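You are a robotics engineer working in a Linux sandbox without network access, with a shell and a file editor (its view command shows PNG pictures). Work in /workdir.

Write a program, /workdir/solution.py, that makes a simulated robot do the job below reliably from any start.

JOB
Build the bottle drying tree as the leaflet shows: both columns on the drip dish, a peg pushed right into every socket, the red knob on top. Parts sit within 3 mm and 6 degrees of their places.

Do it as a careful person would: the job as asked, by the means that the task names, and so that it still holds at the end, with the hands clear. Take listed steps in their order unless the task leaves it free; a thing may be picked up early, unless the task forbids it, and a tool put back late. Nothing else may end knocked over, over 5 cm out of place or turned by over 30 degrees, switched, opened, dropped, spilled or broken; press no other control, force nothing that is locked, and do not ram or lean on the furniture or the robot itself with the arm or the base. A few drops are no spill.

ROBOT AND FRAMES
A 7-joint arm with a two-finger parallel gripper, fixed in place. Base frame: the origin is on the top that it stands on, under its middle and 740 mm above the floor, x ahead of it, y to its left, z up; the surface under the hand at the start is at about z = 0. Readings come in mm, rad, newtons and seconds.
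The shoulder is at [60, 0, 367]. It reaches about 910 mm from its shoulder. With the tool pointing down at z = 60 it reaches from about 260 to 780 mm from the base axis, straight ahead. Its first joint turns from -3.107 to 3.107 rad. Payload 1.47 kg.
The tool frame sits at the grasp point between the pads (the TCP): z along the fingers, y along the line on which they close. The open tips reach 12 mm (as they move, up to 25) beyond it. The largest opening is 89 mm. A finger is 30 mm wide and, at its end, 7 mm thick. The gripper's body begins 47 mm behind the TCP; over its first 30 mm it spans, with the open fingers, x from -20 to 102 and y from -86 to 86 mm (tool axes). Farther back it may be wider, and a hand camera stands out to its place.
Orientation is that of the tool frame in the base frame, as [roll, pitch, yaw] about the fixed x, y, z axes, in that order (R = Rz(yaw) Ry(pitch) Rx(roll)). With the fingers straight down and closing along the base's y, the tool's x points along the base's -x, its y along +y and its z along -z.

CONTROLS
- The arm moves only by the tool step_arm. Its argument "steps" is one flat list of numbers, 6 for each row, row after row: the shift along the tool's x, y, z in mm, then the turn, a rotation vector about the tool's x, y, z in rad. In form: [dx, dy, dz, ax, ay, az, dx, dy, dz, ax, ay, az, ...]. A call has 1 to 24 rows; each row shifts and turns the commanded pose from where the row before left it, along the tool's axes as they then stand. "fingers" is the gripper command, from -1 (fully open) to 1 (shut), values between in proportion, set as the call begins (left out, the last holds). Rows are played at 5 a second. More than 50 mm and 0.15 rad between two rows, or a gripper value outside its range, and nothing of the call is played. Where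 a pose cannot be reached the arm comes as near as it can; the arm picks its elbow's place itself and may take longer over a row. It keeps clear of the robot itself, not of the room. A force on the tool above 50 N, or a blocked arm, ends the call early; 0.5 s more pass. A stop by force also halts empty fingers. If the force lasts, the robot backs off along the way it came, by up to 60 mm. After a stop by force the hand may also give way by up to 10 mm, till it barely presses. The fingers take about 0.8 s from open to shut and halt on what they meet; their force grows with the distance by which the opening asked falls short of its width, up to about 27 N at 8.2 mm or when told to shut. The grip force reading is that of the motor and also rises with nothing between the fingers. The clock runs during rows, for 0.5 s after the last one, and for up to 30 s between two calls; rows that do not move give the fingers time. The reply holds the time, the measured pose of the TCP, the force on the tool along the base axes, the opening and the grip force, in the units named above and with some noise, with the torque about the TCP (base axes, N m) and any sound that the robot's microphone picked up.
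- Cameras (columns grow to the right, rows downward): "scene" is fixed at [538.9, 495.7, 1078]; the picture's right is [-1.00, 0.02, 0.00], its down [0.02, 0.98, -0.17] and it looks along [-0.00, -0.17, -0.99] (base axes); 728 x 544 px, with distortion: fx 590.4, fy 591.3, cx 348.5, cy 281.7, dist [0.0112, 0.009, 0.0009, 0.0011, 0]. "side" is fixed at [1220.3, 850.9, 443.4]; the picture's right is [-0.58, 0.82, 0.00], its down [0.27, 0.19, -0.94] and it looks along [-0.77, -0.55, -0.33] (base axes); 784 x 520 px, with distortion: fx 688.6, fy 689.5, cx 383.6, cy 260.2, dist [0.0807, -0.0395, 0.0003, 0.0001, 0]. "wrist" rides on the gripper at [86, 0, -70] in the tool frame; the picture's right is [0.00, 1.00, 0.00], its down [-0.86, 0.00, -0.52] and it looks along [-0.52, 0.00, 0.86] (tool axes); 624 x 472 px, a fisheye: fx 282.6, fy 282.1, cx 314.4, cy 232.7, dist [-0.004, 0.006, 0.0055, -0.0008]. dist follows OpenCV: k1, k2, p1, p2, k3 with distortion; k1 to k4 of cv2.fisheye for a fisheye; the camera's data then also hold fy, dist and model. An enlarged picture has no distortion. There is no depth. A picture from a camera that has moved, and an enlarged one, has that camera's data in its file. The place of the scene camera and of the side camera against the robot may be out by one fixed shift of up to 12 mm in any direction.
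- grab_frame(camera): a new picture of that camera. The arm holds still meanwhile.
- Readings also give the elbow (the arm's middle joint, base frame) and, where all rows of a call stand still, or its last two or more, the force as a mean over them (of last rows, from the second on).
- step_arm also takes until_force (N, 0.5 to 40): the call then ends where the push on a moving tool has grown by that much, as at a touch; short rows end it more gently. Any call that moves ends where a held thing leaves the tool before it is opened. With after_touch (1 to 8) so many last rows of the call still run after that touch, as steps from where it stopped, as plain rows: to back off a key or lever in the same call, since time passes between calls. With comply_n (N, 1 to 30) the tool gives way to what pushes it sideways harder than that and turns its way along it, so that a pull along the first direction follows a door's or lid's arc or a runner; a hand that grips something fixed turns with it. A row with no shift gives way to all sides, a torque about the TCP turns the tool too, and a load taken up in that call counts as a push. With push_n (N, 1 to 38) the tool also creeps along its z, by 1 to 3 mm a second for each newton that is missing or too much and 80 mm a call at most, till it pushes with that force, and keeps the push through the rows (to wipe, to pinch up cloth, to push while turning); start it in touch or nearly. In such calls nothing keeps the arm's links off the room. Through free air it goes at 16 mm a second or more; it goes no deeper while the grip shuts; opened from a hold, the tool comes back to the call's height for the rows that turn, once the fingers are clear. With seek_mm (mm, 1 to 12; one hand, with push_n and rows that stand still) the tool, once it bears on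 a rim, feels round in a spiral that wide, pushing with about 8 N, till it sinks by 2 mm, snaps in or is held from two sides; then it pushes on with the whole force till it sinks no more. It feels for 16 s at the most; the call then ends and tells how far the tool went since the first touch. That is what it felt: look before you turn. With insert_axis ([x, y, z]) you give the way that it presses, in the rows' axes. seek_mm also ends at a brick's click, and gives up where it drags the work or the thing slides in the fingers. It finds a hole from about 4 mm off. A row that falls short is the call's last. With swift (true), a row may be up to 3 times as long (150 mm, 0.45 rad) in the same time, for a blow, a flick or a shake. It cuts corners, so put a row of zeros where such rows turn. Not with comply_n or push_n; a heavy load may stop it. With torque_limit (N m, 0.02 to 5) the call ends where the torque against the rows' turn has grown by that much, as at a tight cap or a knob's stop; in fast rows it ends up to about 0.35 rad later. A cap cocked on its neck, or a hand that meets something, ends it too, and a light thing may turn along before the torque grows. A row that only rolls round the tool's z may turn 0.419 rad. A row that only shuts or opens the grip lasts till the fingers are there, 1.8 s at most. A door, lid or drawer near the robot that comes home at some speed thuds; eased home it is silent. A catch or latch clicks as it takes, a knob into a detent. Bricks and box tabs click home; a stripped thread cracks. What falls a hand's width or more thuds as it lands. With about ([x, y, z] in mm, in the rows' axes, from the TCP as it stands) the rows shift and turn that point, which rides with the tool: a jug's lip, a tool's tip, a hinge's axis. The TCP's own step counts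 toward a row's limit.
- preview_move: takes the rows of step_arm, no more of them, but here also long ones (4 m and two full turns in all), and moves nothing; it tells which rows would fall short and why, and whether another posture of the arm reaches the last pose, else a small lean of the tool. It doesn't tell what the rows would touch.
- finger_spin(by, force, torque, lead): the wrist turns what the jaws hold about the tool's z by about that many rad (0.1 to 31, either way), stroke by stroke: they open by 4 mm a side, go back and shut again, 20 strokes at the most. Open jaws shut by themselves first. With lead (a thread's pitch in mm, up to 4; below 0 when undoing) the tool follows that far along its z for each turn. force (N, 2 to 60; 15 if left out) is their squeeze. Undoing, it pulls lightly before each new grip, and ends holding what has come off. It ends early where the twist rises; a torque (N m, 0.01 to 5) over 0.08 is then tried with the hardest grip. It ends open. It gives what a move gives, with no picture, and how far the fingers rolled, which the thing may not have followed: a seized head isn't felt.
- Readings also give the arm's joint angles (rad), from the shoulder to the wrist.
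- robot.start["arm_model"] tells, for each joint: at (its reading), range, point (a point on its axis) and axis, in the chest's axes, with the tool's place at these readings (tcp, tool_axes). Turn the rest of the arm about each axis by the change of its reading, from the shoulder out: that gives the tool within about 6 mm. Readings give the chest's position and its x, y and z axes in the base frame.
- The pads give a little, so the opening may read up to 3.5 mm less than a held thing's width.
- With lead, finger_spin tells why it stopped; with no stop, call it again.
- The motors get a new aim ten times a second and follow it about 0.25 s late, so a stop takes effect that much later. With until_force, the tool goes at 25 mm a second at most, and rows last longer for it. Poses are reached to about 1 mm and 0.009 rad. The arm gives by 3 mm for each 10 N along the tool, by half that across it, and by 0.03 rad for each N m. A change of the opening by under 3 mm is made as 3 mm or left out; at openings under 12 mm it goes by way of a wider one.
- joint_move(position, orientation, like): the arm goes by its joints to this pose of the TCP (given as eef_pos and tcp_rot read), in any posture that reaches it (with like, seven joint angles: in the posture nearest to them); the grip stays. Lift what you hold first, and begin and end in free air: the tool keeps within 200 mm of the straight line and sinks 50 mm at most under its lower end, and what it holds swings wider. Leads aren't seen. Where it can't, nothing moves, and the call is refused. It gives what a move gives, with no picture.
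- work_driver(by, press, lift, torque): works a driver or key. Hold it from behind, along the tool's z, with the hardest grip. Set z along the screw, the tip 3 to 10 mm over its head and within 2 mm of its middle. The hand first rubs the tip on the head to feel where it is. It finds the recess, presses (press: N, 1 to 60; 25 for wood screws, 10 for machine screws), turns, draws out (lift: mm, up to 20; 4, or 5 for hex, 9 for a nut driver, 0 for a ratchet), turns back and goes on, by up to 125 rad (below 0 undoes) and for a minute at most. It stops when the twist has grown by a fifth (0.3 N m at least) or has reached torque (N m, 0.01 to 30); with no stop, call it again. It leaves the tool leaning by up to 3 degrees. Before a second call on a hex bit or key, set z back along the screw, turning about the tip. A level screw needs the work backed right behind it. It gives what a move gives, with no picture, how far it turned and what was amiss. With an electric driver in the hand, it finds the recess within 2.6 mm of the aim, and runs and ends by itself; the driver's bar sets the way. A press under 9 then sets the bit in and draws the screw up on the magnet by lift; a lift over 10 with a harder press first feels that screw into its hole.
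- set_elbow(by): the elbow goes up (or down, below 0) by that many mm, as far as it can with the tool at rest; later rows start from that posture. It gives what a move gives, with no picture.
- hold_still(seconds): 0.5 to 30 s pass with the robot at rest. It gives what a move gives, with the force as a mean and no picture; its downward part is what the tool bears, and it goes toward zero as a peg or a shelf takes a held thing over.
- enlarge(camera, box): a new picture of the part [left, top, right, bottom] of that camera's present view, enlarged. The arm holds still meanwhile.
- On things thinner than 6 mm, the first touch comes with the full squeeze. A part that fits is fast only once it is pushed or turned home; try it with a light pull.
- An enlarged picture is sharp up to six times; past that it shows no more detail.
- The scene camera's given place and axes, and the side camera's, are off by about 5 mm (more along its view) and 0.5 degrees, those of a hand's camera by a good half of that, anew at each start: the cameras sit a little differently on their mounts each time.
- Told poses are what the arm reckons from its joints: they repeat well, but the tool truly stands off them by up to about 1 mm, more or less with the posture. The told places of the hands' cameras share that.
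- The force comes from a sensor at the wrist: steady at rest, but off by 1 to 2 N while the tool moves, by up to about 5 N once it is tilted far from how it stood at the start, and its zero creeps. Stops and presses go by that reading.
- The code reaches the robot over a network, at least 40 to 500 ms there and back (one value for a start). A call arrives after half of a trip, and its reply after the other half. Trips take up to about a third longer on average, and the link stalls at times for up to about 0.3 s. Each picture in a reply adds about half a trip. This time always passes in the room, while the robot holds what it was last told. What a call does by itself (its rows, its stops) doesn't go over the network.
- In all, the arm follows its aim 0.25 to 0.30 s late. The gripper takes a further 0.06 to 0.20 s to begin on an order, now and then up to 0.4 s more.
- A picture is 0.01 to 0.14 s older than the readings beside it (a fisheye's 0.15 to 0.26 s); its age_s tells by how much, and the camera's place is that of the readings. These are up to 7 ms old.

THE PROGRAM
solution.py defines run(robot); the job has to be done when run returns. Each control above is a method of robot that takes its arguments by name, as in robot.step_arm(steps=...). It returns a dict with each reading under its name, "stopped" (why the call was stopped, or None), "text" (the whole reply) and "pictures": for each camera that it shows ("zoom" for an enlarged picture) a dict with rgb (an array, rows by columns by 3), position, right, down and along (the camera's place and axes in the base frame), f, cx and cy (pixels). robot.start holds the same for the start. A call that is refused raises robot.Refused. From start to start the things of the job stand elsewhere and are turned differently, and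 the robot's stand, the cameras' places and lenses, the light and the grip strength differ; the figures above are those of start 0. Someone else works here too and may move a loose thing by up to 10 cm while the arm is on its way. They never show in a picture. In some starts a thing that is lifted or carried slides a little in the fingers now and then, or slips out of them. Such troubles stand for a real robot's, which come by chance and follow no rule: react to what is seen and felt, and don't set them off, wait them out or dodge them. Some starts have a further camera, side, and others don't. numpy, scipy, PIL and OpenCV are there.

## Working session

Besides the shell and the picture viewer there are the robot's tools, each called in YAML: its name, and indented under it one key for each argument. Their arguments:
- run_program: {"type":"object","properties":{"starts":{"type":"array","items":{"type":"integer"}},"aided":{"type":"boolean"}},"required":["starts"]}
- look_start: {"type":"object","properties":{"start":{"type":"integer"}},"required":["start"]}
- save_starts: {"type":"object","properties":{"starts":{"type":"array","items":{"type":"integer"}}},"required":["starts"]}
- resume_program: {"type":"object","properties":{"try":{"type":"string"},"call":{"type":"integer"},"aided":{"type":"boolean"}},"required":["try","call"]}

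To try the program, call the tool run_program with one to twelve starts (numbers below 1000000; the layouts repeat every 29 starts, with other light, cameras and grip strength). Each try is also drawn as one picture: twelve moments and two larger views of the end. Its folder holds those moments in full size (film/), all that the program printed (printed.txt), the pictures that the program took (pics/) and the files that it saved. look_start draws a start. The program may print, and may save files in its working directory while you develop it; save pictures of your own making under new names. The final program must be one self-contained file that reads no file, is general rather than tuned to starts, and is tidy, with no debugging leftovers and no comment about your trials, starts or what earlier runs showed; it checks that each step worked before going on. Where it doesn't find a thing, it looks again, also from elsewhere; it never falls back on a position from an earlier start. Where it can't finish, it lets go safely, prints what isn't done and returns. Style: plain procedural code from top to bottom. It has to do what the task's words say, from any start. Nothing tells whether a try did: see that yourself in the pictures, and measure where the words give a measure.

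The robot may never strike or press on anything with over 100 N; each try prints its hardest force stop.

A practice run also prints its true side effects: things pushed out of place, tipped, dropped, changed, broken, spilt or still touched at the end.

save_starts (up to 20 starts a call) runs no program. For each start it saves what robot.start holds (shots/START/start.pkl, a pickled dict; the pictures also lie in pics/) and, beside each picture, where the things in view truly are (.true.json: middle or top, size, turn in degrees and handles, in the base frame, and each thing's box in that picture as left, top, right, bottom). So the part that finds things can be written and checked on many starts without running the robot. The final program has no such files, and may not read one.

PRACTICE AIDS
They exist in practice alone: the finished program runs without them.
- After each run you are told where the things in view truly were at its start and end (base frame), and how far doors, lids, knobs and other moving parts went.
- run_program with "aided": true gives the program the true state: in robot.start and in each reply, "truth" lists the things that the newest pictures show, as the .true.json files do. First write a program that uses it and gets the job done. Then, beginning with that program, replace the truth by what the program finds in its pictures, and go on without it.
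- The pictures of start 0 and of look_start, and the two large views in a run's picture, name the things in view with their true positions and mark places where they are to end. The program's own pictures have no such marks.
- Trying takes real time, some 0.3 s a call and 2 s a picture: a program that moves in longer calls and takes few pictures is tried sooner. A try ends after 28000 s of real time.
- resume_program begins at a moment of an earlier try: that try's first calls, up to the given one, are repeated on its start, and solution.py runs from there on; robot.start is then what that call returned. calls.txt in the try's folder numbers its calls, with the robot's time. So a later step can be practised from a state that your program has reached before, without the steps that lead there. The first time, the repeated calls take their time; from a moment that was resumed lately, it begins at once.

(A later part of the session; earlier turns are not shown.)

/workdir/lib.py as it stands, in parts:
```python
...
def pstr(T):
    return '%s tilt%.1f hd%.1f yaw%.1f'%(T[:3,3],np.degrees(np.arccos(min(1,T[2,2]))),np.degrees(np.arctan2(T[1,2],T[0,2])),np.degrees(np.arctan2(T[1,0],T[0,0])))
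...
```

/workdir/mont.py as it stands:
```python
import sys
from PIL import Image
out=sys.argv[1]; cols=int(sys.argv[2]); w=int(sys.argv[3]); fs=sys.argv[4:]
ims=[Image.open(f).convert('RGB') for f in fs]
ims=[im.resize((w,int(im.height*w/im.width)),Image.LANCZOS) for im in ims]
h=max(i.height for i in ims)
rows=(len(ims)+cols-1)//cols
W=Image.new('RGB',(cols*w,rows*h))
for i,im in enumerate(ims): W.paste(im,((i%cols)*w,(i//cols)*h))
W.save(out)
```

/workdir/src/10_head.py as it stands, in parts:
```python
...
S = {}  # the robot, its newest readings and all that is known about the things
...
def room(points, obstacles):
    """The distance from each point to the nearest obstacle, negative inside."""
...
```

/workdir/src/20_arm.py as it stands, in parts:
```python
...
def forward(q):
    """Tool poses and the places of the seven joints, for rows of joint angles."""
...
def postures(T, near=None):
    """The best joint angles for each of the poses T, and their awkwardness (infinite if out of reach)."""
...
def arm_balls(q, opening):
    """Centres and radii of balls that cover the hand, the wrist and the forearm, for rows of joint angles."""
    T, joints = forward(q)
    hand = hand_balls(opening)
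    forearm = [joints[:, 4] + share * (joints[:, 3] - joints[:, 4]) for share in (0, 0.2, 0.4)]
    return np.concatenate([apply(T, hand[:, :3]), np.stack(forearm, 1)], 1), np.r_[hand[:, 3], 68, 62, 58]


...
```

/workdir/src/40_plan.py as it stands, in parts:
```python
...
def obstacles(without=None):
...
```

```bash
cd /workdir && cat src/60_task.py; cat dbg.py; cat build.sh
```

```text
# ---------------------------------------------------------------- the board and the loose parts

ANYTHING_ON_THE_TABLE = [box((-2000, -2000, 0), (2000, 2000, 135))]


def table_points():
    """Places all over the part of the table on which the work may lie."""
    return apply(S['board'], [(x, y, 40) for x in range(-400, 401, 50) for y in range(-200, 301, 50)])


def search_for_dish():
    """The rough place of the dish, from the scene camera or else from the wrist camera."""
    point = find_dish(lens('scene'))
    for q in parking_places()[::2]:
        if point is not None:
            break
        travel(q)
        point = find_dish(grab('scene'))
        point = find_dish(grab('wrist')) if point is None else point
    if point is None:
        raise Trouble('the drip dish is nowhere to be seen')
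    return point


def best_fit(view, part, guesses, doubt):
    return max((fit(view, part, T, doubt) for T in guesses), key=lambda result: result[1])


def locate_board():
    """Finds the board by the dish and the racked pegs, and calibrates both cameras on the dish."""
    point = search_for_dish()
    viewpoint(point + Z * 50, distance=430)
    wide = zoom('wrist', point + Z * 50, 270)
    point = find_dish(wide)
    if point is None:
        raise Trouble('the wrist camera does not see the drip dish')
    T = fit(wide, DISH, shift(point), [3, 3, 4, 0.004, 0.004, 0.001])[0]
    close = zoom('wrist', apply(T, Z * 65), 30)
    T = best_fit(close, DISH, [T @ turn(Z * a * DEG) for a in (0, 30, 60)], [1.5, 1.5, 2, 0.003, 0.003, 0.2])[0]
    pegs = dict(colour=None, middle=Z * 50, solids=[solid([(6, 22), (6, 98), (4, PEG_LENGTH)], 24, hole, spacing=5)
                                                    for hole in RACK_HOLES])
    board, share = best_fit(wide, pegs, [T @ turn(Z * k * 90 * DEG) for k in range(4)], [1, 1, 2, 0.003, 0.003, 0.04])
    if share < 0.4:
        raise Trouble('the pegs are not in their racks')
    S['board'], S['unknown'] = level(board), ANYTHING_ON_THE_TABLE
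    views = []
    for heading, lean in ((None, None), (1.6, 0.0), (0.0, 0.2), (-1.6, 0.0)):
        if heading is not None:
            viewpoint(apply(S['board'], Z * 60), heading, lean, 240)
            close = zoom('wrist', apply(S['board'], Z * 62), 35)
        T, share = fit(close, DISH, S['board'], [3, 3, 2, 0.005, 0.005, 0.03])
        if share < 0.5:
            raise Trouble('the drip dish is not where it was')
        views.append((close, T))
    views.append((wide, fit(wide, DISH, S['board'], [2, 2, 2, 0.005, 0.005, 0.005])[0]))
    correction, S['board'], misfit = calibrate(views, S['board'])
    if misfit > 0.8:
        raise Trouble('the pictures of the drip dish do not agree')
    S['correction']['wrist'] = correction
    S['things'] = [dict(kind='peg', pose=S['board'] @ hole, state='racked') for hole in RACK_HOLES]
    clear_the_view(table_points())
    view = zoom('scene', apply(S['board'], Z * 40), 170)
    point = find_dish(view)
    if point is not None:
        T, share = fit(view, DISH, shift(point - S['board'][:3, 3]) @ S['board'], [4, 4, 12, 0.001, 0.001, 0.001])
        if share > 0.4:
            S['correction']['scene'] = inverse(view['told']) @ S['board'] @ inverse(T) @ view['pose']


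def level(T):
    return shift(T[:3, 3]) @ turn(Z * math.atan2(T[1, 0], T[0, 0]))


def count(kind):
    """How many parts of a kind are still to be found."""
    return sum(step[0] == kind for step in STEPS) - sum(thing['kind'] == kind for thing in S['things'])


def add_thing(kind, T):
    if T is not None and on_table(T[:3, 3]):
        S['things'].append(dict(kind=kind, pose=T, state='loose'))


def scan(view):
    """Adds the columns and the knob that a picture shows and that are not known yet."""
    for kind in ('column', 'knob'):
        for point in find_patches(view, kind, S['things']) if count(kind) else []:
            if count(kind):
                add_thing(kind, recognise(zoom(view['name'], point, PARTS[kind]['radius'] + 25), kind, S['things']))


def survey():
    """Finds all parts whose place is not known: with the scene camera, and then with the wrist camera."""
    if count('column') or count('knob'):
        S['unknown'] = ANYTHING_ON_THE_TABLE
        clear_the_view(table_points())
        scan(grab('scene'))
    for x, y in ((-250, 100), (250, 100), (0, 0), (-250, -120), (250, -120), (0, 280)):
        if not count('column') and not count('knob'):
            break
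        viewpoint(apply(S['board'], (x, y, 40)), distance=420)
        scan(grab('wrist'))
    S['unknown'] = []
    if count('peg'):
        search_for_peg(S['missing'][-1]['pose'])


def peg_in_hole(view):
    """Looks for the missing peg in the empty holes of the racks and in the next socket."""
    holes = [place['pose'] for place in empty_holes()]
    step = S['fitted'].index(None)
    for hole in holes + [goal_of(step)['pose']] * (STEPS[step][0] == 'peg'):
        for height in (0, 14):
            thing = dict(kind='peg', pose=hole @ shift(0, 0, height), state='racked')
            thing['pose'], share = measure(view, thing, [1.5, 1.5, 5, 0.03, 0.03, 0.001], hole)
            if share > 0.6 and count('peg'):
                S['things'].append(thing)


def search_for_peg(last):
    """Finds a peg that has gone from where it last was, looking ever farther afield."""
    near = apply(last, Z * 50) * [1, 1, 0] + Z * 30
    around = [apply(S['board'], (x, y, 30)) for x in (-280, 0, 280) for y in (-100, 170)]
    tried = []
    for name, point, heading in [('wrist', near, 0), ('scene', near, 0), *[('scene', p, 0) for p in around],
                                 *[('wrist', apply(S['board'], Z * 30), a) for a in (1.5, -1.5)],
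                                 *[('wrist', p, 0) for p in around]]:
        if name == 'wrist':
            viewpoint(point, heading, 0.1 if heading else 0.5, 380)
        else:
            clear_the_view(point + 100 * np.array([X, Y, -X, -Y, 0 * X]))
        view = zoom(name, point, 200)
        if name == 'wrist':
            peg_in_hole(view)
        for place, _ in find_rods(view, S['things'])[:2]:
            if count('peg') and all(norm(place - other) > 25 for other in tried):
                tried.append(place)
                viewpoint(place, distance=240)
                add_thing('peg', recognise_peg(zoom('wrist', place, 85), S['things']))
        if not count('peg'):
            return
    raise Trouble('a peg is nowhere to be seen')


# ---------------------------------------------------------------- picking and placing

def goal_of(step):
    kind, carrier, seat = STEPS[step]
    base = S['board'] if carrier is None else S['fitted'][carrier]['pose']
    return dict(pose=base @ seat, entry=PARTS[kind]['entry'], state='fitted', step=step)


def offset(kind, T, goal):
    """How far a part at T is from a pose: in mm at its foot, and in rad whichever way round it is."""
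    if kind == 'column':
        angle = min(norm(rotation_between(T, goal @ symmetry)) for symmetry in PARTS[kind]['turns'])
    else:
        angle = math.acos(min(T[:3, 2] @ goal[:3, 2], 1))
    return norm(T[:3, 3] - goal[:3, 3]), angle


def approach(thing, goal):
    """Brings the open hand in front of a thing and measures it there. Returns the grip to take."""
    kind = thing['kind']
    part = PARTS[kind]
    for _ in range(4):
        choice, before = choose_grip(thing, goal), thing['pose']
        tool = before @ choice['tool'] @ shift(0, 0, -STAND_OFF)
        travel(postures(tool[None], choice['q'])[0][0], choice['width'] + PLAY)
        loose = thing['state'] == 'loose'
        view = zoom('wrist', corners_of(part, before), 20 if loose else 10)
        T, share = measure(view, thing, [6, 6, 3, 0.04, 0.04, 0.1] if loose else [1.5, 1.5, 1, 0.02, 0.02, 0.02])
        if share < 0.55:
            forget(thing)
            raise Trouble(f'the {kind} is not where it was')
        thing['pose'] = T
        if kind != 'column':
            thing['pose'] = T = T @ turn(Z * rotation_between(T, before)[2])
        if norm(apply(T @ choice['tool'], Z * 12) - apply(before @ choice['tool'], Z * 12)) < 12 \
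                and norm(rotation_between(T, before)) < 10 * DEG:
            return choice
    raise Trouble(f'the {kind} does not stay put')


def pick(thing, choice):
    """Takes hold of a thing from the stand-off and lifts it out of where it was."""
    kind, tool = thing['kind'], thing['pose'] @ choice['tool']
    glide(tool @ shift(0, 0, -STAND_OFF + 10))
    if glide(tool, until_force=7.0):
        glide(tool @ shift(0, 0, -STAND_OFF))
        raise Trouble(f'the hand met something on its way to the {kind}')
    settle(tool)
    set_fingers(0)
    if not -4.5 < S['opening'] - choice['width'] < 2.5:
        set_fingers(choice['width'] + PLAY)
        glide(tool @ shift(0, 0, -STAND_OFF))
        forget(thing)
        raise Trouble(f'the fingers did not get the {kind}')
    way_out = way_out_of(thing)
    in_hand = inverse(S['tool']) @ thing['pose']
    in_hand[1, 3] -= apply(in_hand @ choice['tool'], Z * 15)[1]
    thing.update(state='held', in_hand=in_hand, width=S['opening'])
    S['held'] = thing
    if glide(shift(way_out) @ S['tool'], until_force=20.0):
        raise Trouble(f'the {kind} does not come free')


def hover(place):
    """Carries the held thing to just before a place. Returns the turn of it that suits the arm there."""
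    thing = S['held']
    kind, grip = thing['kind'], inverse(thing['in_hand'])
    width = min(S['grips'][kind][1], key=lambda w: abs(w - thing['width']))
    cost, joints = (a[0] for a in place_costs(kind, place, grip[None], np.array([width]), obstacles(), leeway=2.5))
    cost = cost + 0.05 * norm(joints - S['q'])
    if not np.isfinite(cost.min()):
        raise Trouble(f'the {kind} cannot be put there with this grip')
    symmetry = PARTS[kind]['turns'][cost.argmin()]
    tool = shift(way_into(place)) @ place['pose'] @ symmetry @ grip
    travel(postures(tool[None], joints[cost.argmin()])[0][0])
    return symmetry


def measure_held(view):
    """Finds out how the held thing sits in the fingers now."""
    thing = S['held']
    pads = S['tool'] @ shift(0, 0, 14)
    spin = 0.06 if thing['kind'] == 'column' else 0.02
    for wider in (1, 3):
        T, share = measure(view, thing, [2 * wider, 0.5, 3 * wider, 0.015, 0.05 * wider, spin], pads)
        if share > 0.6:
            break
    if share < 0.4:
        raise Trouble(f'the {thing["kind"]} is not to be seen in the hand')
    thing.update(pose=T, in_hand=inverse(S['tool']) @ T)


def measure_carrier(view, step):
    """Finds out where the dish or the column that takes a step's part now is."""
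    carrier = STEPS[step][1]
    if carrier is None:
        T, share = fit(view, DISH, S['board'], [2, 2, 0.3, 0.001, 0.001, 0.005], blockers_of(S['things']))
        if share > 0.4:
            S['board'] = T
    else:
        T, share = measure(view, S['fitted'][carrier], [1.5, 1.5, 0.7, 0.012, 0.012, 0.04])
        if share > 0.4:
            S['fitted'][carrier]['pose'] = T
    if share <= 0.4:
        raise Trouble('the tree is not where it was')


def carrier_corners(step):
    carrier = STEPS[step][1]
    if carrier is None:
        return corners_of(DISH, S['board'])
    return corners_of(PARTS['column'], S['fitted'][carrier]['pose'])


def depth_left(place):
    """How far the held thing still has to go along the axis of its place."""
    return apply(inverse(place['pose']), S['held']['pose'][:3, 3])[2]


def push_home(place, force):
    axis = place['pose'][:3, 2]
    return glide(shift(-axis * (depth_left(place) + 5)) @ S['tool'], until_force=force)


def feel_for_square(place, above):
    """Turns the knob till its square hole goes over the spigot.

    The hole is hidden, but the nearer it is to fitting, the deeper the knob sinks on the spigot's bevel."""
    foot, axis = place['pose'][:3, 3], place['pose'][:3, 2]
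    guesses, angles, depths = np.arange(-45, 45, 0.25) * DEG, [], []
    for attempt, aside in enumerate(np.array([0, 30, -30, 10, -10, 0, 0, 4, -4, 0]) * DEG):
        angle = aside
        if attempt > 2:
            miss = np.array(angles) - guesses[:, None]
            rest = np.array(depths) + 15 / (np.abs(np.cos(miss)) + np.abs(np.sin(miss)))
            best = guesses[np.abs(rest - np.median(rest, axis=1, keepdims=True)).sum(1).argmin()]
            angle = best + aside
        tool = turn_about(foot, axis * angle) @ above
        glide(shift(axis * (place['entry'] + 1 - depth_left(place))) @ S['tool'])
        glide(tool)
        settle(tool, S['held']['in_hand'][:3, 3])
        glide(shift(axis * (15 - depth_left(place))) @ S['tool'], stride=1.0, until_force=3.0)
        if depth_left(place) < 17:
            return
        angles.append(angle)
        depths.append(depth_left(place))


def put(place):
    """Puts the held thing in a place, lets go and stands back."""
    thing = S['held']
    kind, step = thing['kind'], place.get('step')
    symmetry = hover(place)
    for _ in range(3):
        points = corners_of(PARTS[kind], thing['pose'])
        view = zoom('wrist', points if step is None else np.vstack([points, carrier_corners(step)]), 8)
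        measure_held(view)
        if step is not None:
            measure_carrier(view, step)
            place = goal_of(step)
        tool = place['pose'] @ symmetry @ inverse(thing['in_hand'])
        axis = place['pose'][:3, 2]
        if norm(rotation_between(tool, S['tool'])) > 6 * DEG:
            symmetry = hover(place)
            continue
        before = shift(axis * (place['entry'] + 6)) @ tool
        glide(before)
        settle(before, thing['in_hand'][:3, 3])
        if kind == 'knob' and place['entry']:
            feel_for_square(place, shift(axis * (place['entry'] + 1)) @ tool)
        push_home(place, 7.0)
        if place['entry'] and depth_left(place) > 1.5:
            push_home(place, 10.0)
        if depth_left(place) < (2.0 if place['entry'] else 8.0):
            break
        glide(shift(way_into(place)) @ tool)
    else:
        raise Trouble(f'the {kind} does not go into its place')
    if kind == 'knob' and step is not None:
        square_up(place)
    release(place['state'])
    if step is not None:
        S['fitted'][step] = thing


def release(state):
    thing, S['held'] = S['held'], None
    thing['state'] = state
    set_fingers(thing['width'] + PLAY)
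    glide(S['tool'] @ shift(0, 0, -STAND_OFF))


def inspect(step):
    """Looks at a fitted part and at what carries it. Returns whether it sits in its place."""
    thing = S['fitted'][step]
    kind = thing['kind']
    view = zoom('wrist', np.vstack([corners_of(PARTS[kind], thing['pose']), carrier_corners(step)]), 8)
    measure_carrier(view, step)
    goal = goal_of(step)['pose']
    thing['pose'] = goal @ level(inverse(goal) @ shift(goal[:3, 3] - thing['pose'][:3, 3]) @ thing['pose'])
    T, share = measure(view, thing, [0.4, 0.4, 2, 0.025, 0.025, 0.04], goal @ shift(0, 0, 12))
    distance, angle = offset(kind, T, goal)
    thing['pose'] = T
    return share > 0.45 and distance < 2.5 and angle < 5 * DEG


def square_up(place):
    """Turns the columns to the middle of their play by the seated knob, if they are far from it."""
    columns = [S['fitted'][step] for step in (0, 5)]
    view = zoom('wrist', np.vstack([corners_of(PARTS['column'], column['pose']) for column in columns]), 8)
    seen = [measure(view, column, [1, 1, 0.5, 0.01, 0.01, 0.04])[0] for column in columns]
    if max(offset('column', T, S['board'] @ turn(Z * a * DEG))[1] for T, a in zip(seen, (0, 45))) < 1.8 * DEG:
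        return
    foot, axis, tool = place['pose'][:3, 3], place['pose'][:3, 2], S['tool']
    play([turn_about(foot, axis * a * DEG) @ tool for a in range(1, 16)], torque_limit=0.15)
    tool = turn_about(foot, -axis * 0.8 * DEG) @ S['tool']
    for plays in (5, 2, 3):
        glide(turn_about(foot, -axis * plays * YAW_PLAY) @ tool)


def next_part(kind):
    spare = [thing for thing in S['things'] if thing['kind'] == kind and thing['state'] != 'fitted']
    if not spare:
        raise Trouble(f'no {kind} is to be found')
    return min(spare, key=lambda t: norm(t['pose'][:2, 3] - SHOULDER[:2]) + 400 * t.get('failures', 0)
               - 1000 * (kind == 'peg' and t['state'] == 'loose'))


def do_step(step):
    """Fetches a part for one step of the leaflet and fits it, or puts it down for a better grip."""
    kind, place = STEPS[step][0], goal_of(step)
    if not S['held']:
        thing = next_part(kind)
        choice = approach(thing, place)
        pick(thing, choice)
        place = choice['place']
    thing = S['held']
    put(place)
    if thing['state'] == 'fitted' and not inspect(step):
        thing['state'], S['fitted'][step] = 'racked', None
        raise Trouble(f'the {kind} does not sit right')


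def run(robot):
    S.clear()
    S.update(robot=robot, correction=dict(scene=np.eye(4), wrist=np.eye(4)), board=None, things=[], missing=[],
             held=None, fitted=[None] * len(STEPS), unknown=[box((-2000, -2000, 0), (2000, 2000, 290))],
             grips={kind: list_grips(kind) for kind in PARTS})
    note(robot.start)
    S['mount'] = inverse(S['tool']) @ camera(robot.start['pictures']['wrist'], 'wrist')['told']
    glide(shift(Z * max(HIGH - S['tool'][2, 3], 0)) @ S['tool'], fingers=-1.0)
    troubles = 0
    while None in S['fitted'] and troubles < 8:
        try:
            if not S['things']:
                locate_board()
            if count('column') or count('knob') or count('peg'):
                survey()
            do_step(S['fitted'].index(None))
        except Trouble as trouble:
            print(trouble)
            troubles += 1
    if not S['held']:
        travel(parking_places()[0], 89)

# ======== debug wrappers (not part of the final program)
import time as _time, pickle as _pickle, traceback as _tb
np.set_printoptions(precision=1,suppress=True,linewidth=200)
_D=dict(n=0,views=[],clock=0,last=None,pic=0,fits=[])
def _p(T): return '%s t%.1f h%.0f y%.1f'%(T[:3,3],np.degrees(np.arccos(min(1,T[2,2]))),np.degrees(np.arctan2(T[1,2],T[0,2])),np.degrees(np.arctan2(T[1,0],T[0,0])))
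_f=open('log.txt','w')
def _log(*a):
    print('[%d|%.0f]'%(_D['n'],_D['clock']),*a,flush=True,file=_f)
    if a[0] in('TROUBLE','STOP') or a[0].startswith('end'): print('[%d]'%_D['n'],*a)
class _Proxy:
    def __init__(s,r): s.r=r; s.start=r.start; s.Refused=r.Refused
    def __getattr__(s,name):
        def f(**k):
            _D['n']+=1; _D['pic']+=name in('enlarge','grab_frame')
            try: r=getattr(s.r,name)(**k)
            except s.Refused as e: _log('STOP','refused',name,e); raise
            _D['clock']=r.get('clock',_D['clock']); _D['last']=r
            if 'truth' in r and r['truth']: _D['truth']=r['truth']
            if r.get('stopped') and 'as much as was asked' not in r['stopped']: _log('STOP',name,r['stopped'])
            if 'out of reach' in str(r.get('text')): _log('REACH',name)
            return r
        return f
_camera=camera
def camera(picture,name):
    v=_camera(picture,name); v['id']=_D['n']; v['pic']=_D['pic']; v['tool']=S['tool']; v['opening']=S['opening']; return v
_fit=fit
def fit(view,part,T,doubt,blockers=(),frame=None):
    R,share=_fit(view,part,T,doubt,blockers,frame)
    name=([k for k in PARTS if PARTS[k] is part]+['dish' if part is DISH else 'other'])[0]
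    _log('  fit',name,view['name'],view['id'],'%.2f'%share,_p(R),'moved',R[:3,3]-T[:3,3],'%.1fdeg'%np.degrees(norm(rotation_between(T,R))))
    _D['fits'].append(dict(view={k:v for k,v in view.items() if k not in('rgb','smooth','ov','green','red','blockers')},name=name,T=T,doubt=doubt,frame=frame,R=R,share=share,board=S['board'],others=[([k for k in PARTS if PARTS[k]['solids'] is b] or [None],p) for p,b in blockers]))
    if 'ov' not in view: view['ov']=view['rgb'].copy()
    if share>view.get('best_'+name,0) or view['name']=='wrist':
        if view['name']=='scene': view['ov']=view['rgb'].copy()
        view['best_'+name]=share
        for u in visible_edges(view,part,R,blockers)[1]: cv2.circle(view['ov'],tuple(np.int32(np.rint(u*16))),14,(255,0,255) if name!='peg' else (0,120,255),-1,cv2.LINE_AA,4)
        cv2.imwrite('ov_%03d.jpg'%view['id'],view['ov'][...,::-1])
    return R,share
_measure_held=measure_held
def measure_held(view):
    a=S['held']['in_hand']; _measure_held(view); b=S['held']['in_hand']
    d=b@inverse(a); _log('  in hand: slid',apply(d,Z*14)-Z*14,np.degrees(Rotation.from_matrix(d[:3,:3]).as_rotvec()))
_travel=travel
def travel(q,opening=None):
    c=_D['clock']; _travel(q,opening)
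    if np.abs(S['q']-q)[4:].max()>.4: _log('  travel dq',np.round(S['q']-q,2).tolist(),'q',np.round(q,2).tolist())
_choose=choose_grip
def choose_grip(thing,goal,*a,**k):
    t=_time.process_time(); c=_choose(thing,goal,*a,**k); g=c['tool']
    _log('grip',thing['kind'],thing['state'],_p(thing['pose']),'cost%.1f w%d h%d lean%d'%(c['cost'],c['width'],apply(g,Z*12)[2],np.degrees(np.arccos(np.clip(-g[2,2],-1,1)))),'->','goal' if c['place'] is goal else _p(c['place']['pose']),'%.1fs'%(_time.process_time()-t))
    return c
_push=push_home
def push_home(place,force):
    r=_push(place,force); _log('  push',force,'left %.1f'%depth_left(place),'lat',apply(inverse(place['pose']),S['held']['pose'][:3,3])[:2],'F',np.array(_D['last']['wrist_force'])@place['pose'][:3,:3],bool(r)); return r
_offset=offset
def offset(kind,T,goal):
    r=_offset(kind,T,goal); _log('  offset',kind,apply(inverse(goal),T[:3,3]),'%.1fdeg'%np.degrees(r[1])); return r
_calibrate=calibrate
def calibrate(v,b):
    r=_calibrate(v,b); _log('calib',r[0][:3,3],Rotation.from_matrix(r[0][:3,:3]).as_rotvec()*1000,_p(r[1]),'%.2f'%r[2]); return r
def _dump(name):
    _pickle.dump({k:v for k,v in S.items() if k not in('robot','grips')}|dict(start=dict(S['robot'].start)if name=='begin' else None),open('state_%s.pkl'%name,'wb'))
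_do=do_step
def do_step(step):
    _log('==== step',step,STEPS[step][0]); _dump('%03d'%_D['n']); _do(step)
def _tinit(s,*a):
    Exception.__init__(s,*a); _log('TROUBLE',*a)
Trouble.__init__=_tinit
_run=run
def run(robot):
    t=_time.process_time()
    try: _run(_Proxy(robot))
    except Exception: print(_tb.format_exc()[-900:])
    _dump('end'); _pickle.dump(_D['fits'],open('fits.pkl','wb')); _log('end; cpu %.0f'%(_time.process_time()-t))
#!/bin/sh
cd /workdir; cat src/[0-9]*.py > solution.py
[ "$1" = dbg ] && cat dbg.py >> solution.py
[ -n "$2" ] && cat $2 >> solution.py
python3 -m py_compile solution.py; rm -rf __pycache__
```

```bash
cd /workdir && for s in 17 22 21; do echo "=== $s"; grep -v '  fit' runs/017_start$s/log.txt | tail -22 | cut -c1-220; done; cat lib.py; cat mkres.py
```

```text
=== 17
[94|137] grip peg racked [344.3 343.4  12.5] t0.0 h19 y-0.4 cost0.3 w12 h82 lean0 -> goal 0.4s
[104|157]   in hand: slid [-0.6 -0.  -0.2] [ 0.1 -0.2  0. ]
[109|163]   push 7.0 left 0.1 lat [0.1 0.7] F [-0.2  0.2  0.6] True
[112|166]   offset peg [-0.3  0.1  0.1] 2.3deg
[112|166] ==== step 5 column
[112|166] grip column loose [848.2 355.6  14.2] t0.3 h55 y46.1 cost2.8 w16 h111 lean50 -> goal 0.1s
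[122|187] TROUBLE there is no clear way for the arm
[122|187] ==== step 5 column
[122|187] TROUBLE there is no clear way for the arm
[122|187] ==== step 5 column
[122|187] TROUBLE there is no clear way for the arm
[122|187] ==== step 5 column
[122|187] TROUBLE there is no clear way for the arm
[122|187] ==== step 5 column
[122|187] TROUBLE there is no clear way for the arm
[122|187] ==== step 5 column
[122|187] TROUBLE there is no clear way for the arm
[122|187] ==== step 5 column
[122|187] TROUBLE there is no clear way for the arm
[122|187] ==== step 5 column
[122|187] TROUBLE there is no clear way for the arm
[122|187] end; cpu 18
=== 22
[89|136] grip peg racked [266.1 392.6  12.1] t0.0 h-71 y-0.0 cost0.4 w12 h82 lean0 -> goal 0.4s
[101|158]   in hand: slid [-0.2 -0.7  0.2] [-0.1  0.7  0.1]
[106|165]   push 7.0 left -0.2 lat [-0.3  0.6] F [-0.1 -0.9  0. ] True
[109|168]   offset peg [-0.3  0.2  0.2] 2.3deg
[109|168] ==== step 5 column
[109|168] grip column loose [732.8 508.6  52.3] t112.7 h96 y-152.8 cost6.4 w19 h42 lean111 -> [279.9 505.5  17. ] t67.0 h2 y70.6 1.8s
[121|196] TROUBLE there is no clear way for the arm
[121|196] ==== step 5 column
[121|196] TROUBLE the column cannot be put there with this grip
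[121|196] ==== step 5 column
[121|196] TROUBLE the column cannot be put there with this grip
[121|196] ==== step 5 column
[121|196] TROUBLE the column cannot be put there with this grip
[121|196] ==== step 5 column
[121|196] TROUBLE the column cannot be put there with this grip
[121|196] ==== step 5 column
[121|196] TROUBLE the column cannot be put there with this grip
[121|196] ==== step 5 column
[121|196] TROUBLE the column cannot be put there with this grip
[121|196] ==== step 5 column
[121|196] TROUBLE the column cannot be put there with this grip
[121|196] end; cpu 14
=== 21
[1|2] TROUBLE there is no clear way for the arm
[1|2] TROUBLE there is no clear way for the arm
[1|2] TROUBLE there is no clear way for the arm
[1|2] TROUBLE there is no clear way for the arm
[1|2] TROUBLE there is no clear way for the arm
[1|2] TROUBLE there is no clear way for the arm
[1|2] TROUBLE there is no clear way for the arm
[1|2] TROUBLE there is no clear way for the arm
[4|8] STOP refused joint_move it found no way there; nothing moved
[5|14] REACH step_arm
[6|17] end; cpu 2
import pickle,json,time,sys,glob
exec(''.join(open(f).read() for f in sorted(glob.glob('/workdir/src/[0-9]*.py'))))
np.set_printoptions(precision=2,suppress=True,linewidth=160)
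def truth(s):
    th={}
    for f in glob.glob(f'/workdir/shots/{s}/pics/000_*.true.json'):
        for t in json.load(open(f))['things']: th[(t['name'],tuple(t.get('centre',[0])))]=t
    return list(th.values())
def overlay(view,part,T,blockers=(),im=None,col=(255,0,255)):
    im=view['rgb'].copy() if im is None else im
    for u in visible_edges(view,part,T,blockers)[1]:
        cv2.circle(im,tuple(np.int32(np.rint(u*16))),12,col,-1,cv2.LINE_AA,4)
    return im
def save(ims,cols,w=400,name='/workdir/pics/a.png'):
    ims=[cv2.resize(i,(w,int(w*i.shape[0]/i.shape[1])),interpolation=cv2.INTER_AREA) for i in ims]
    h=max(i.shape[0] for i in ims); ims=[np.pad(i,((0,h-i.shape[0]),(0,0),(0,0))) for i in ims]
    while len(ims)%cols: ims.append(ims[0]*0)
    cv2.imwrite(name,np.vstack([np.hstack(ims[i:i+cols]) for i in range(0,len(ims),cols)])[...,::-1])
def pstr(T):
    return '%s tilt%.1f hd%.1f yaw%.1f'%(T[:3,3],np.degrees(np.arccos(min(1,T[2,2]))),np.degrees(np.arctan2(T[1,2],T[0,2])),np.degrees(np.arctan2(T[1,0],T[0,0])))
def pics_of(run):
    return [f for f in sorted(glob.glob(f'{run}/pics/*.png')) if not f.split('/')[-1].startswith('000_')]
def load_fits(run):
    P=pics_of(run); out=[]
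    for f in pickle.load(open(f'{run}/fits.pkl','rb')):
        v=f['view']; v['rgb']=cv2.imread(P[v['pic']-1])[...,::-1].copy(); v['smooth']=cv2.GaussianBlur(v['rgb'].astype(np.float32),(0,0),.8)
        v['blockers']=[(v['tool'],hand_slabs(v['opening']))] if v['name']=='wrist' else []
        f['blockers']=[(p,PARTS[k[0]]['solids'] if k[0] else [slab(*r) for r in RACKS]) for k,p in f['others']]
        f['part']=PARTS.get(f['name'],DISH); out.append(f)
    return out
import sys,base64,os,zlib
st=base64.b64encode(zlib.compress(open(sys.argv[1],'rb').read())).decode()
run=os.path.dirname(sys.argv[1])
import pickle,json,glob,cv2
pics={}
for n in('scene','wrist'):
    d=json.load(open(f'{run}/pics/000_{n}.json')); pics[n]=d; d['shape']=cv2.imread(f'{run}/pics/000_{n}.png').shape
open('res.py','w').write(f'''
import base64,zlib
def _run(robot):
    S.clear(); S.update(_pickle.loads(zlib.decompress(base64.b64decode("{st}"))))
    P={pics!r}
    for d in P.values(): d['rgb']=np.zeros(d['shape'],np.uint8)
    robot.start=dict(robot.start,pictures=P)
    S.update(robot=robot,grips={{kind: list_grips(kind) for kind in PARTS}})
    if 'eef_pos' in robot.start: note(robot.start)
    body(robot)
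'''+open(sys.argv[2]).read())
os.system('./build.sh dbg res.py')
```

```bash
cd /workdir && for s in 18 28; do echo "=== $s"; tail -32 runs/017_start$s/log.txt | cut -c1-200; done; ls runs/017_start18; ls runs
```

```text
=== 18
[214|344]   fit peg wrist 214 0.80 [570.  212.5 173.4] t40.7 h-44 y-81.4 moved [-0.1  0.1  0.5] 2.3deg
[214|344]   offset peg [-0.4  0.   0.4] 2.3deg
[214|344] ==== step 10 knob
[214|344] grip knob loose [300.3 188.2  10.9] t0.2 h-165 y19.6 cost0.5 w36 h23 lean9 -> goal 0.8s
[218|350]   fit knob wrist 218 0.92 [301.3 188.8  12.4] t0.0 h23 y20.9 moved [1.  0.7 1.5] 1.3deg
[224|365] TROUBLE the arm did not get where it was sent
[224|365] ==== step 10 knob
[226|366]   fit knob wrist 226 0.38 [550.3 229.7 283.3] t1.3 h21 y1.0 moved [-2.9 -1.8  4.1] 2.1deg
[226|366]   fit knob wrist 226 0.24 [551.3 230.5 271.2] t6.3 h29 y0.9 moved [-2. -1. -8.] 7.1deg
[226|366] TROUBLE the knob is not to be seen in the hand
[226|366] ==== step 10 knob
[228|368]   fit knob wrist 228 0.24 [550.4 228.9 282.9] t1.2 h27 y1.1 moved [-3.  -1.8  5.3] 1.6deg
[228|368]   fit knob wrist 228 0.28 [550.7 229.3 267.4] t2.8 h30 y1.1 moved [ -2.8  -1.4 -10.2] 3.2deg
[228|368] TROUBLE the knob is not to be seen in the hand
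[228|368] ==== step 10 knob
[230|370]   fit knob wrist 230 0.34 [550.1 228.  283. ] t0.6 h18 y1.1 moved [-2.8 -1.7  5.7] 1.0deg
[230|370]   fit knob wrist 230 0.30 [551.3 229.1 267.4] t1.7 h27 y1.1 moved [-1.6 -0.6 -9.9] 2.1deg
[230|370] TROUBLE the knob is not to be seen in the hand
[230|370] ==== step 10 knob
[232|372]   fit knob wrist 232 0.29 [549.7 228.6 282.7] t1.0 h34 y1.5 moved [-3.1 -1.8  5.5] 1.4deg
[232|372]   fit knob wrist 232 0.28 [551.4 229.8 267.3] t1.2 h34 y1.5 moved [-1.5 -0.6 -9.9] 1.5deg
[232|372] TROUBLE the knob is not to be seen in the hand
[232|372] ==== step 10 knob
[234|374]   fit knob wrist 234 0.36 [549.5 228.2 283. ] t2.0 h26 y0.9 moved [-3.1 -1.8  5.9] 2.2deg
[234|374]   fit knob wrist 234 0.25 [552.1 229.9 269.8] t4.8 h30 y0.9 moved [-0.5 -0.1 -7.3] 5.0deg
[234|374] TROUBLE the knob is not to be seen in the hand
[234|374] ==== step 10 knob
[235|375] STOP step_arm stopped in row 3: the force on the tool passed its limit at 52 N (the readings are from after the stop); the commanded pose is now the measured one
[237|376]   fit knob wrist 237 0.35 [549.5 228.4 282.7] t1.2 h36 y1.3 moved [-3.6 -2.1  5.6] 1.6deg
[237|376]   fit knob wrist 237 0.29 [550.8 229.6 267. ] t1.4 h28 y1.3 moved [ -2.3  -0.9 -10.1] 1.8deg
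[237|376] TROUBLE the knob is not to be seen in the hand
[237|376] end; cpu 20
=== 28
[31|49] TROUBLE the part is out of sight
[31|49] ==== step 0 column
[32|52]   travel dq [0.49, 0.17, -0.74, 0.06, 0.56, -0.35, -0.24] q [1.11, 1.1, 0.0, 1.34, -1.14, 1.88, 2.49]
[33|52]   fit column wrist 33 0.85 [494.1 314.1  92.8] t0.3 h-153 y2.0 moved [-0.3 -0.   0.1] 0.1deg
[33|52]   in hand: slid [ 0.1  0.3 -0.2] [-0.1 -0.   0. ]
[33|52] TROUBLE the part is out of sight
[33|52] ==== step 0 column
[34|56]   travel dq [0.49, 0.18, -0.75, 0.05, 0.57, -0.35, -0.26] q [1.11, 1.1, 0.0, 1.34, -1.14, 1.87, 2.49]
[35|56]   fit column wrist 35 0.81 [494.  313.9  93.2] t0.3 h40 y1.9 moved [ 0.2 -0.3 -0.2] 0.2deg
[35|56]   in hand: slid [-0.2 -0.2  0.2] [-0.1  0.1 -0.1]
[35|56] TROUBLE the part is out of sight
[35|56] ==== step 0 column
[36|59]   travel dq [0.49, 0.17, -0.74, 0.06, 0.56, -0.36, -0.24] q [1.11, 1.09, 0.0, 1.34, -1.14, 1.87, 2.5]
[37|59]   fit column wrist 37 0.80 [493.2 315.   88.3] t0.8 h-48 y1.0 moved [-0.9  1.4 -4.5] 1.4deg
[37|59]   in hand: slid [-4.4 -0.3 -0.3] [-1.1 -0.9 -0.1]
[37|59] TROUBLE the part is out of sight
[37|59] ==== step 0 column
[38|62]   travel dq [0.51, 0.18, -0.76, 0.06, 0.57, -0.37, -0.25] q [1.11, 1.08, 0.0, 1.37, -1.16, 1.87, 2.5]
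[39|62]   fit column wrist 39 0.79 [494.5 314.   92.6] t0.2 h-77 y1.7 moved [-0.2  0.6  0.1] 0.3deg
[39|62]   in hand: slid [ 0.1 -0.1 -0.3] [-0.2 -0.2  0. ]
[39|62] TROUBLE the part is out of sight
[39|62] ==== step 0 column
[40|66]   travel dq [0.5, 0.18, -0.75, 0.05, 0.56, -0.37, -0.24] q [1.11, 1.07, 0.0, 1.38, -1.16, 1.87, 2.51]
[41|66]   fit column wrist 41 0.80 [494.2 313.6  92.4] t0.1 h-17 y1.9 moved [-0.2 -0.5 -0.3] 0.2deg
[41|66]   in hand: slid [-0.3  0.4  0.3] [-0.2 -0.  -0.1]
[41|66] TROUBLE the part is out of sight
[41|66] ==== step 0 column
[42|69]   travel dq [0.5, 0.17, -0.74, 0.05, 0.56, -0.36, -0.24] q [1.12, 1.07, 0.0, 1.38, -1.17, 1.87, 2.51]
[43|69]   fit column wrist 43 0.81 [493.9 314.4  93.3] t0.1 h-33 y1.8 moved [ 0.1  0.2 -0.1] 0.1deg
[43|69]   in hand: slid [-0.1 -0.1 -0.2] [0.1 0.  0.1]
[43|69] TROUBLE the part is out of sight
[43|69] end; cpu 7
calls.txt
film
film.png
fits.pkl
log.txt
ov_003.jpg
ov_004.jpg
ov_006.jpg
ov_008.jpg
ov_010.jpg
ov_012.jpg
ov_014.jpg
ov_015.jpg
ov_016.jpg
ov_019.jpg
ov_025.jpg
ov_033.jpg
ov_036.jpg
ov_046.jpg
ov_054.jpg
ov_057.jpg
ov_065.jpg
ov_073.jpg
ov_075.jpg
ov_082.jpg
ov_090.jpg
ov_093.jpg
ov_103.jpg
ov_111.jpg
ov_115.jpg
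ov_118.jpg
ov_120.jpg
ov_127.jpg
ov_133.jpg
ov_137.jpg
ov_146.jpg
ov_153.jpg
ov_156.jpg
ov_165.jpg
ov_172.jpg
ov_176.jpg
ov_186.jpg
ov_194.jpg
ov_197.jpg
ov_206.jpg
ov_214.jpg
ov_218.jpg
ov_226.jpg
ov_228.jpg
ov_230.jpg
ov_232.jpg
ov_234.jpg
ov_237.jpg
pics
printed.txt
solution.py
state_016.pkl
state_033.pkl
state_054.pkl
state_073.pkl
state_090.pkl
state_111.pkl
state_118.pkl
state_133.pkl
state_153.pkl
state_172.pkl
state_194.pkl
state_214.pkl
state_224.pkl
state_226.pkl
state_228.pkl
state_230.pkl
state_232.pkl
state_234.pkl
state_end.pkl
003_start0
004_start0
005_start0
006_start0
007_start0
008_start22
009_start0
010_start0
011_start0
012_start0
013_start0
014_start0
015_start1
015_start10
015_start12
015_start15
015_start2
015_start3
015_start4
015_start5
015_start6
015_start7
015_start8
015_start9
016_start2
017_start11
017_start13
017_start14
017_start16
017_start17
017_start18
017_start2
017_start21
017_start22
017_start24
017_start28
017_start9
```

```bash
cd /workdir && tail -24 runs/017_start18/calls.txt | cut -c1-330; python3 mont.py pics/a.png 3 420 runs/017_start18/ov_218.jpg runs/017_start18/ov_226.jpg runs/017_start18/ov_234.jpg; sed -n 118,126p runs/017_start17/calls.txt | cut -c1-400
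```

```text
214 344.2 s enlarge
215 346.6 s step_arm
216 349.0 s joint_move
217 350.5 s joint_move
218 350.7 s enlarge
219 352.0 s step_arm
220 355.1 s step_arm
221 357.0 s step_arm
222 359.3 s step_arm
223 363.9 s step_arm
224 365.0 s joint_move
225 366.3 s step_arm
226 366.5 s enlarge
227 368.1 s step_arm
228 368.3 s enlarge
229 369.9 s step_arm
230 370.0 s enlarge
231 371.7 s step_arm
232 371.9 s enlarge
233 373.5 s step_arm
234 373.7 s enlarge
235 375.1 s step_arm
236 376.1 s joint_move
237 376.3 s enlarge
118 176.1 s step_arm
119 177.3 s step_arm
120 179.7 s step_arm
121 185.2 s step_arm
122 187.0 s step_arm
```

View /workdir/pics/a.png

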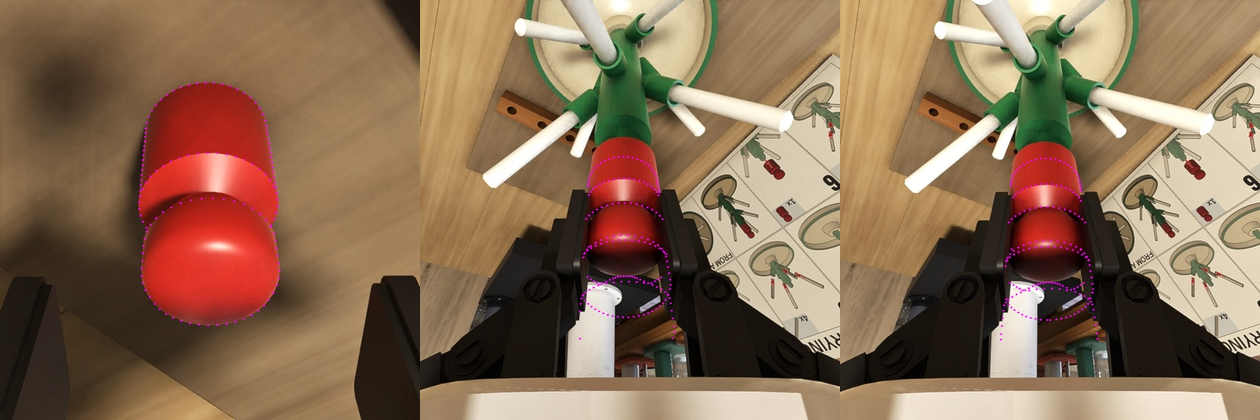

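```bash
cd /workdir && cat > t6.py <<'E'
exec(open('lib.py').read())
for s in (17,22,21,18):
    S.clear(); S.update(pickle.load(open(f'runs/017_start{s}/state_end.pkl','rb')))
    print('==',s,'q',S['q'],'tool',pstr(S['tool']),'op',S['opening'])
    h=S['held']
    if h: print(' held',h['kind'],pstr(h['pose']),h['width'])
    if S['board'] is not None: print(' board',pstr(S['board']))
    c,r=arm_balls(S['q'][None],S['opening']); g=room(c,obstacles())[0]-r; print(' gaps',g.min(),g.argmin())
    print(' fk',pstr(forward(S['q'][None])[0][0]))
    print(' post',postures(S['tool'][None],S['q']))
E
python3 t6.py; python3 -c "
import pickle
d=pickle.load(open('/workdir/shots/21/start.pkl','rb')); print(d['eef_pos'],d['tcp_rot'],d['joint angles'])
"; cat runs/017_start21/printed.txt | head -30; cat runs/017_start21/calls.txt
```

```text
== 17 q [-1.17  0.9   1.55  2.28 -0.1   0.56 -1.26] tool [508.7 251.4 304. ] tilt129.5 hd89.8 yaw90.3 op 15.8
 held column [509.16 261.41 184.58] tilt0.3 hd-139.8 yaw135.0 15.8
 board [508.68 261.77   0.79] tilt0.0 hd11.0 yaw-0.4
 gaps 107.38910508276327 23
 fk [508.8  250.86 303.73] tilt129.5 hd89.8 yaw90.4
 post (array([[ 0.22,  0.1 ,  0.  ,  2.19,  1.11,  1.  , -2.07]]), array([0.23]))
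== 22 q [ 0.09  1.04  1.1   2.38 -2.48  1.25  2.97] tool [299.2 471.7  99.9] tilt126.6 hd36.0 yaw-22.2 op 18.5
 held column [279.37 505.98  46.66] tilt66.9 hd1.7 yaw113.1 18.9
 board [430.46 312.14   0.25] tilt0.0 hd32.7 yaw-0.0
 gaps 55.26612664966996 15
 fk [299.45 471.82 100.25] tilt126.6 hd36.0 yaw-22.3
 post (array([[ 1.44,  0.82,  0.  ,  2.31,  0.82, -0.92,  0.76]]), array([0.09]))
== 21 q [ 1.65 -0.61  0.03  2.29  0.02  1.46 -0.02] tool [ 21.5 298.2 429.8] tilt179.8 hd119.2 yaw97.5 op 88.7
 gaps 126.9922705965829 0
 fk [ 21.09 298.3  429.81] tilt179.8 hd126.2 yaw97.5
 post (array([[ 1.7 , -0.61,  0.  ,  2.29,  0.  ,  1.46, -0.  ]]), array([0.]))
== 18 q [ 0.45  0.41 -0.01  1.51 -0.01  1.38 -0.1 ] tool [555.  231.6 312.4] tilt170.3 hd-150.6 yaw31.3 op 31.2
 held knob [553.06 230.52 277.12] tilt0.4 hd-145.9 yaw1.3 35.6
 board [551.23 229.72   0.33] tilt0.0 hd44.9 yaw-0.8
 gaps 29.567538635277415 8
 fk [555.37 231.7  312.69] tilt170.4 hd-151.0 yaw31.3
 post (array([[ 0.44,  0.41,  0.  ,  1.52, -0.01,  1.38, -0.1 ]]), array([0.]))
[462.7, 11.9, 316.8] [3.14, -0.002, -3.139] [1.559, 1.08, -1.96, 2.206, 0.956, 1.562, 2.396]
[1] TROUBLE there is no clear way for the arm
there is no clear way for the arm
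[1] TROUBLE there is no clear way for the arm
there is no clear way for the arm
[1] TROUBLE there is no clear way for the arm
there is no clear way for the arm
[1] TROUBLE there is no clear way for the arm
there is no clear way for the arm
[1] TROUBLE there is no clear way for the arm
there is no clear way for the arm
[1] TROUBLE there is no clear way for the arm
there is no clear way for the arm
[1] TROUBLE there is no clear way for the arm
there is no clear way for the arm
[1] TROUBLE there is no clear way for the arm
there is no clear way for the arm
[4] STOP refused joint_move it found no way there; nothing moved
[6] end; cpu 2
1 1.8 s step_arm
2 6.4 s joint_move
3 8.1 s joint_move
4 13.9 s step_arm
5 16.6 s joint_move
```

```bash
cd /workdir && python3 - <<'E'
import pickle,numpy as np,glob
np.set_printoptions(precision=2,suppress=True,linewidth=160)
for s in range(29):
    d=pickle.load(open(f'/workdir/shots/{s}/start.pkl','rb')); print(s,np.array(d['eef_pos']),np.array(d['tcp_rot']),np.array(d['joint angles']))
E
python3 mont.py pics/a.png 2 640 $(ls runs/017_start17/film/*.png | tail -1) $(ls runs/017_start22/film/*.png | tail -1); ls runs/017_start17/film/
```

```text
0 [452.1 100.2 315.5] [ 3.14  0.   -3.14] [ 1.6  -0.62 -1.17  2.25 -0.61  1.23 -2.4 ]
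1 [407.6 345.3 332.8] [ 3.14  0.   -3.14] [ 0.66  0.07  0.13  1.95 -0.01  1.13 -2.35]
2 [367.6 308.9 295.4] [-3.14  0.   -3.14] [ 0.69 -0.08  0.1   2.22  0.01  1.   -2.36]
3 [ 70.4 442.9 262.9] [-3.14  0.    3.14] [ 1.46 -0.01  0.09  2.25  0.    0.9  -1.59]
4 [231.8 421.4 331. ] [3.14 0.   3.14] [ 1.04 -0.05  0.13  2.08  0.01  1.1  -1.97]
5 [357.9 357.8 336.7] [-3.14  0.   -3.14] [ 0.78 -0.02  0.09  2.03  0.    1.13 -2.27]
6 [ 74.1 464.5 310.8] [3.14 0.   3.14] [ 1.45  0.    0.09  2.09  0.    1.05 -1.6 ]
7 [470.6 252.  254.7] [-3.14  0.   -3.14] [ 0.13  0.14  0.44  2.11 -0.07  0.91 -2.54]
8 [143.  421.6 294.3] [ 3.14  0.   -3.14] [ 1.27 -0.09  0.1   2.24  0.01  0.99 -1.77]
9 [533.2  11.2 354.3] [-3.14  0.   -3.14] [ 1.85 -0.94 -1.31  1.89 -0.9   1.58 -2.46]
10 [421.4 327.9 361.9] [-3.14  0.    3.14] [ 0.64  0.04  0.1   1.89 -0.    1.21 -2.4 ]
11 [166.3 324.1 260. ] [-3.14  0.   -3.14] [ 1.14 -0.35  0.11  2.59  0.05  0.9  -1.93]
12 [461.1  72.  348.8] [-3.14  0.   -3.14] [ 1.57 -0.68 -1.13  2.17 -0.62  1.35 -2.44]
13 [239.3 365.1 274.3] [ 3.14 -0.    3.14] [ 1.   -0.14  0.11  2.36  0.02  0.93 -2.04]
14 [422.5 163.5 327. ] [3.14 0.   3.14] [ 1.28 -0.34 -0.78  2.28 -0.26  1.12 -2.5 ]
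15 [231.7 307.9 342.2] [-3.14  0.   -3.14] [ 0.93 -0.41  0.12  2.4   0.05  1.16 -2.13]
16 [418.2 331.8 349. ] [-3.14  0.   -3.14] [ 0.63  0.05  0.12  1.92 -0.01  1.17 -2.39]
17 [209.8 305.6 281.7] [-3.14  0.    3.14] [ 0.99 -0.39  0.12  2.56  0.05  0.97 -2.07]
18 [222.5 452.2 353. ] [ 3.14  0.   -3.14] [ 1.1   0.02  0.13  1.94 -0.    1.18 -1.92]
19 [459.  273.1 270.3] [-3.14  0.   -3.14] [ 0.2   0.12  0.41  2.08 -0.06  0.95 -2.5 ]
20 [452.8 -95.1 281.1] [ 3.14  0.   -3.14] [-1.79 -0.95  1.28  2.28  0.92  1.37  2.19]
21 [462.7  11.9 316.8] [ 3.14 -0.   -3.14] [ 1.56  1.08 -1.96  2.21  0.96  1.56  2.4 ]
22 [300.3 391.9 274.8] [-3.14  0.    3.14] [ 0.92  0.03  0.11  2.17 -0.    0.95 -2.12]
23 [462.2 -28.1 258.4] [3.14 0.   3.14] [ 1.39 -0.69 -1.33  2.34 -0.75  1.13 -2.63]
24 [452.9 260.2 307. ] [-3.14  0.   -3.14] [ 0.47  0.03  0.11  2.07 -0.    1.04 -2.56]
25 [419.9  72.1 325.6] [ 3.14  0.   -3.14] [ 1.5  -0.83 -1.05  2.34 -0.71  1.37 -2.33]
26 [461.4  33.3 296.6] [3.14 0.   3.14] [ 1.47 -0.65 -1.22  2.29 -0.66  1.2  -2.53]
27 [456.4 -77.3 276.7] [ 3.14  0.   -3.14] [-1.75 -0.95  1.29  2.29  0.93  1.36  2.23]
28 [414.7  57.2 345.3] [-3.14  0.   -3.14] [ 1.46 -0.86 -0.99  2.32 -0.7   1.44 -2.36]
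00_0s.png
01_18s.png
02_25s.png
03_42s.png
04_60s.png
05_71s.png
06_87s.png
07_101s.png
08_120s.png
09_149s.png
10_167s.png
11_187s.png
```

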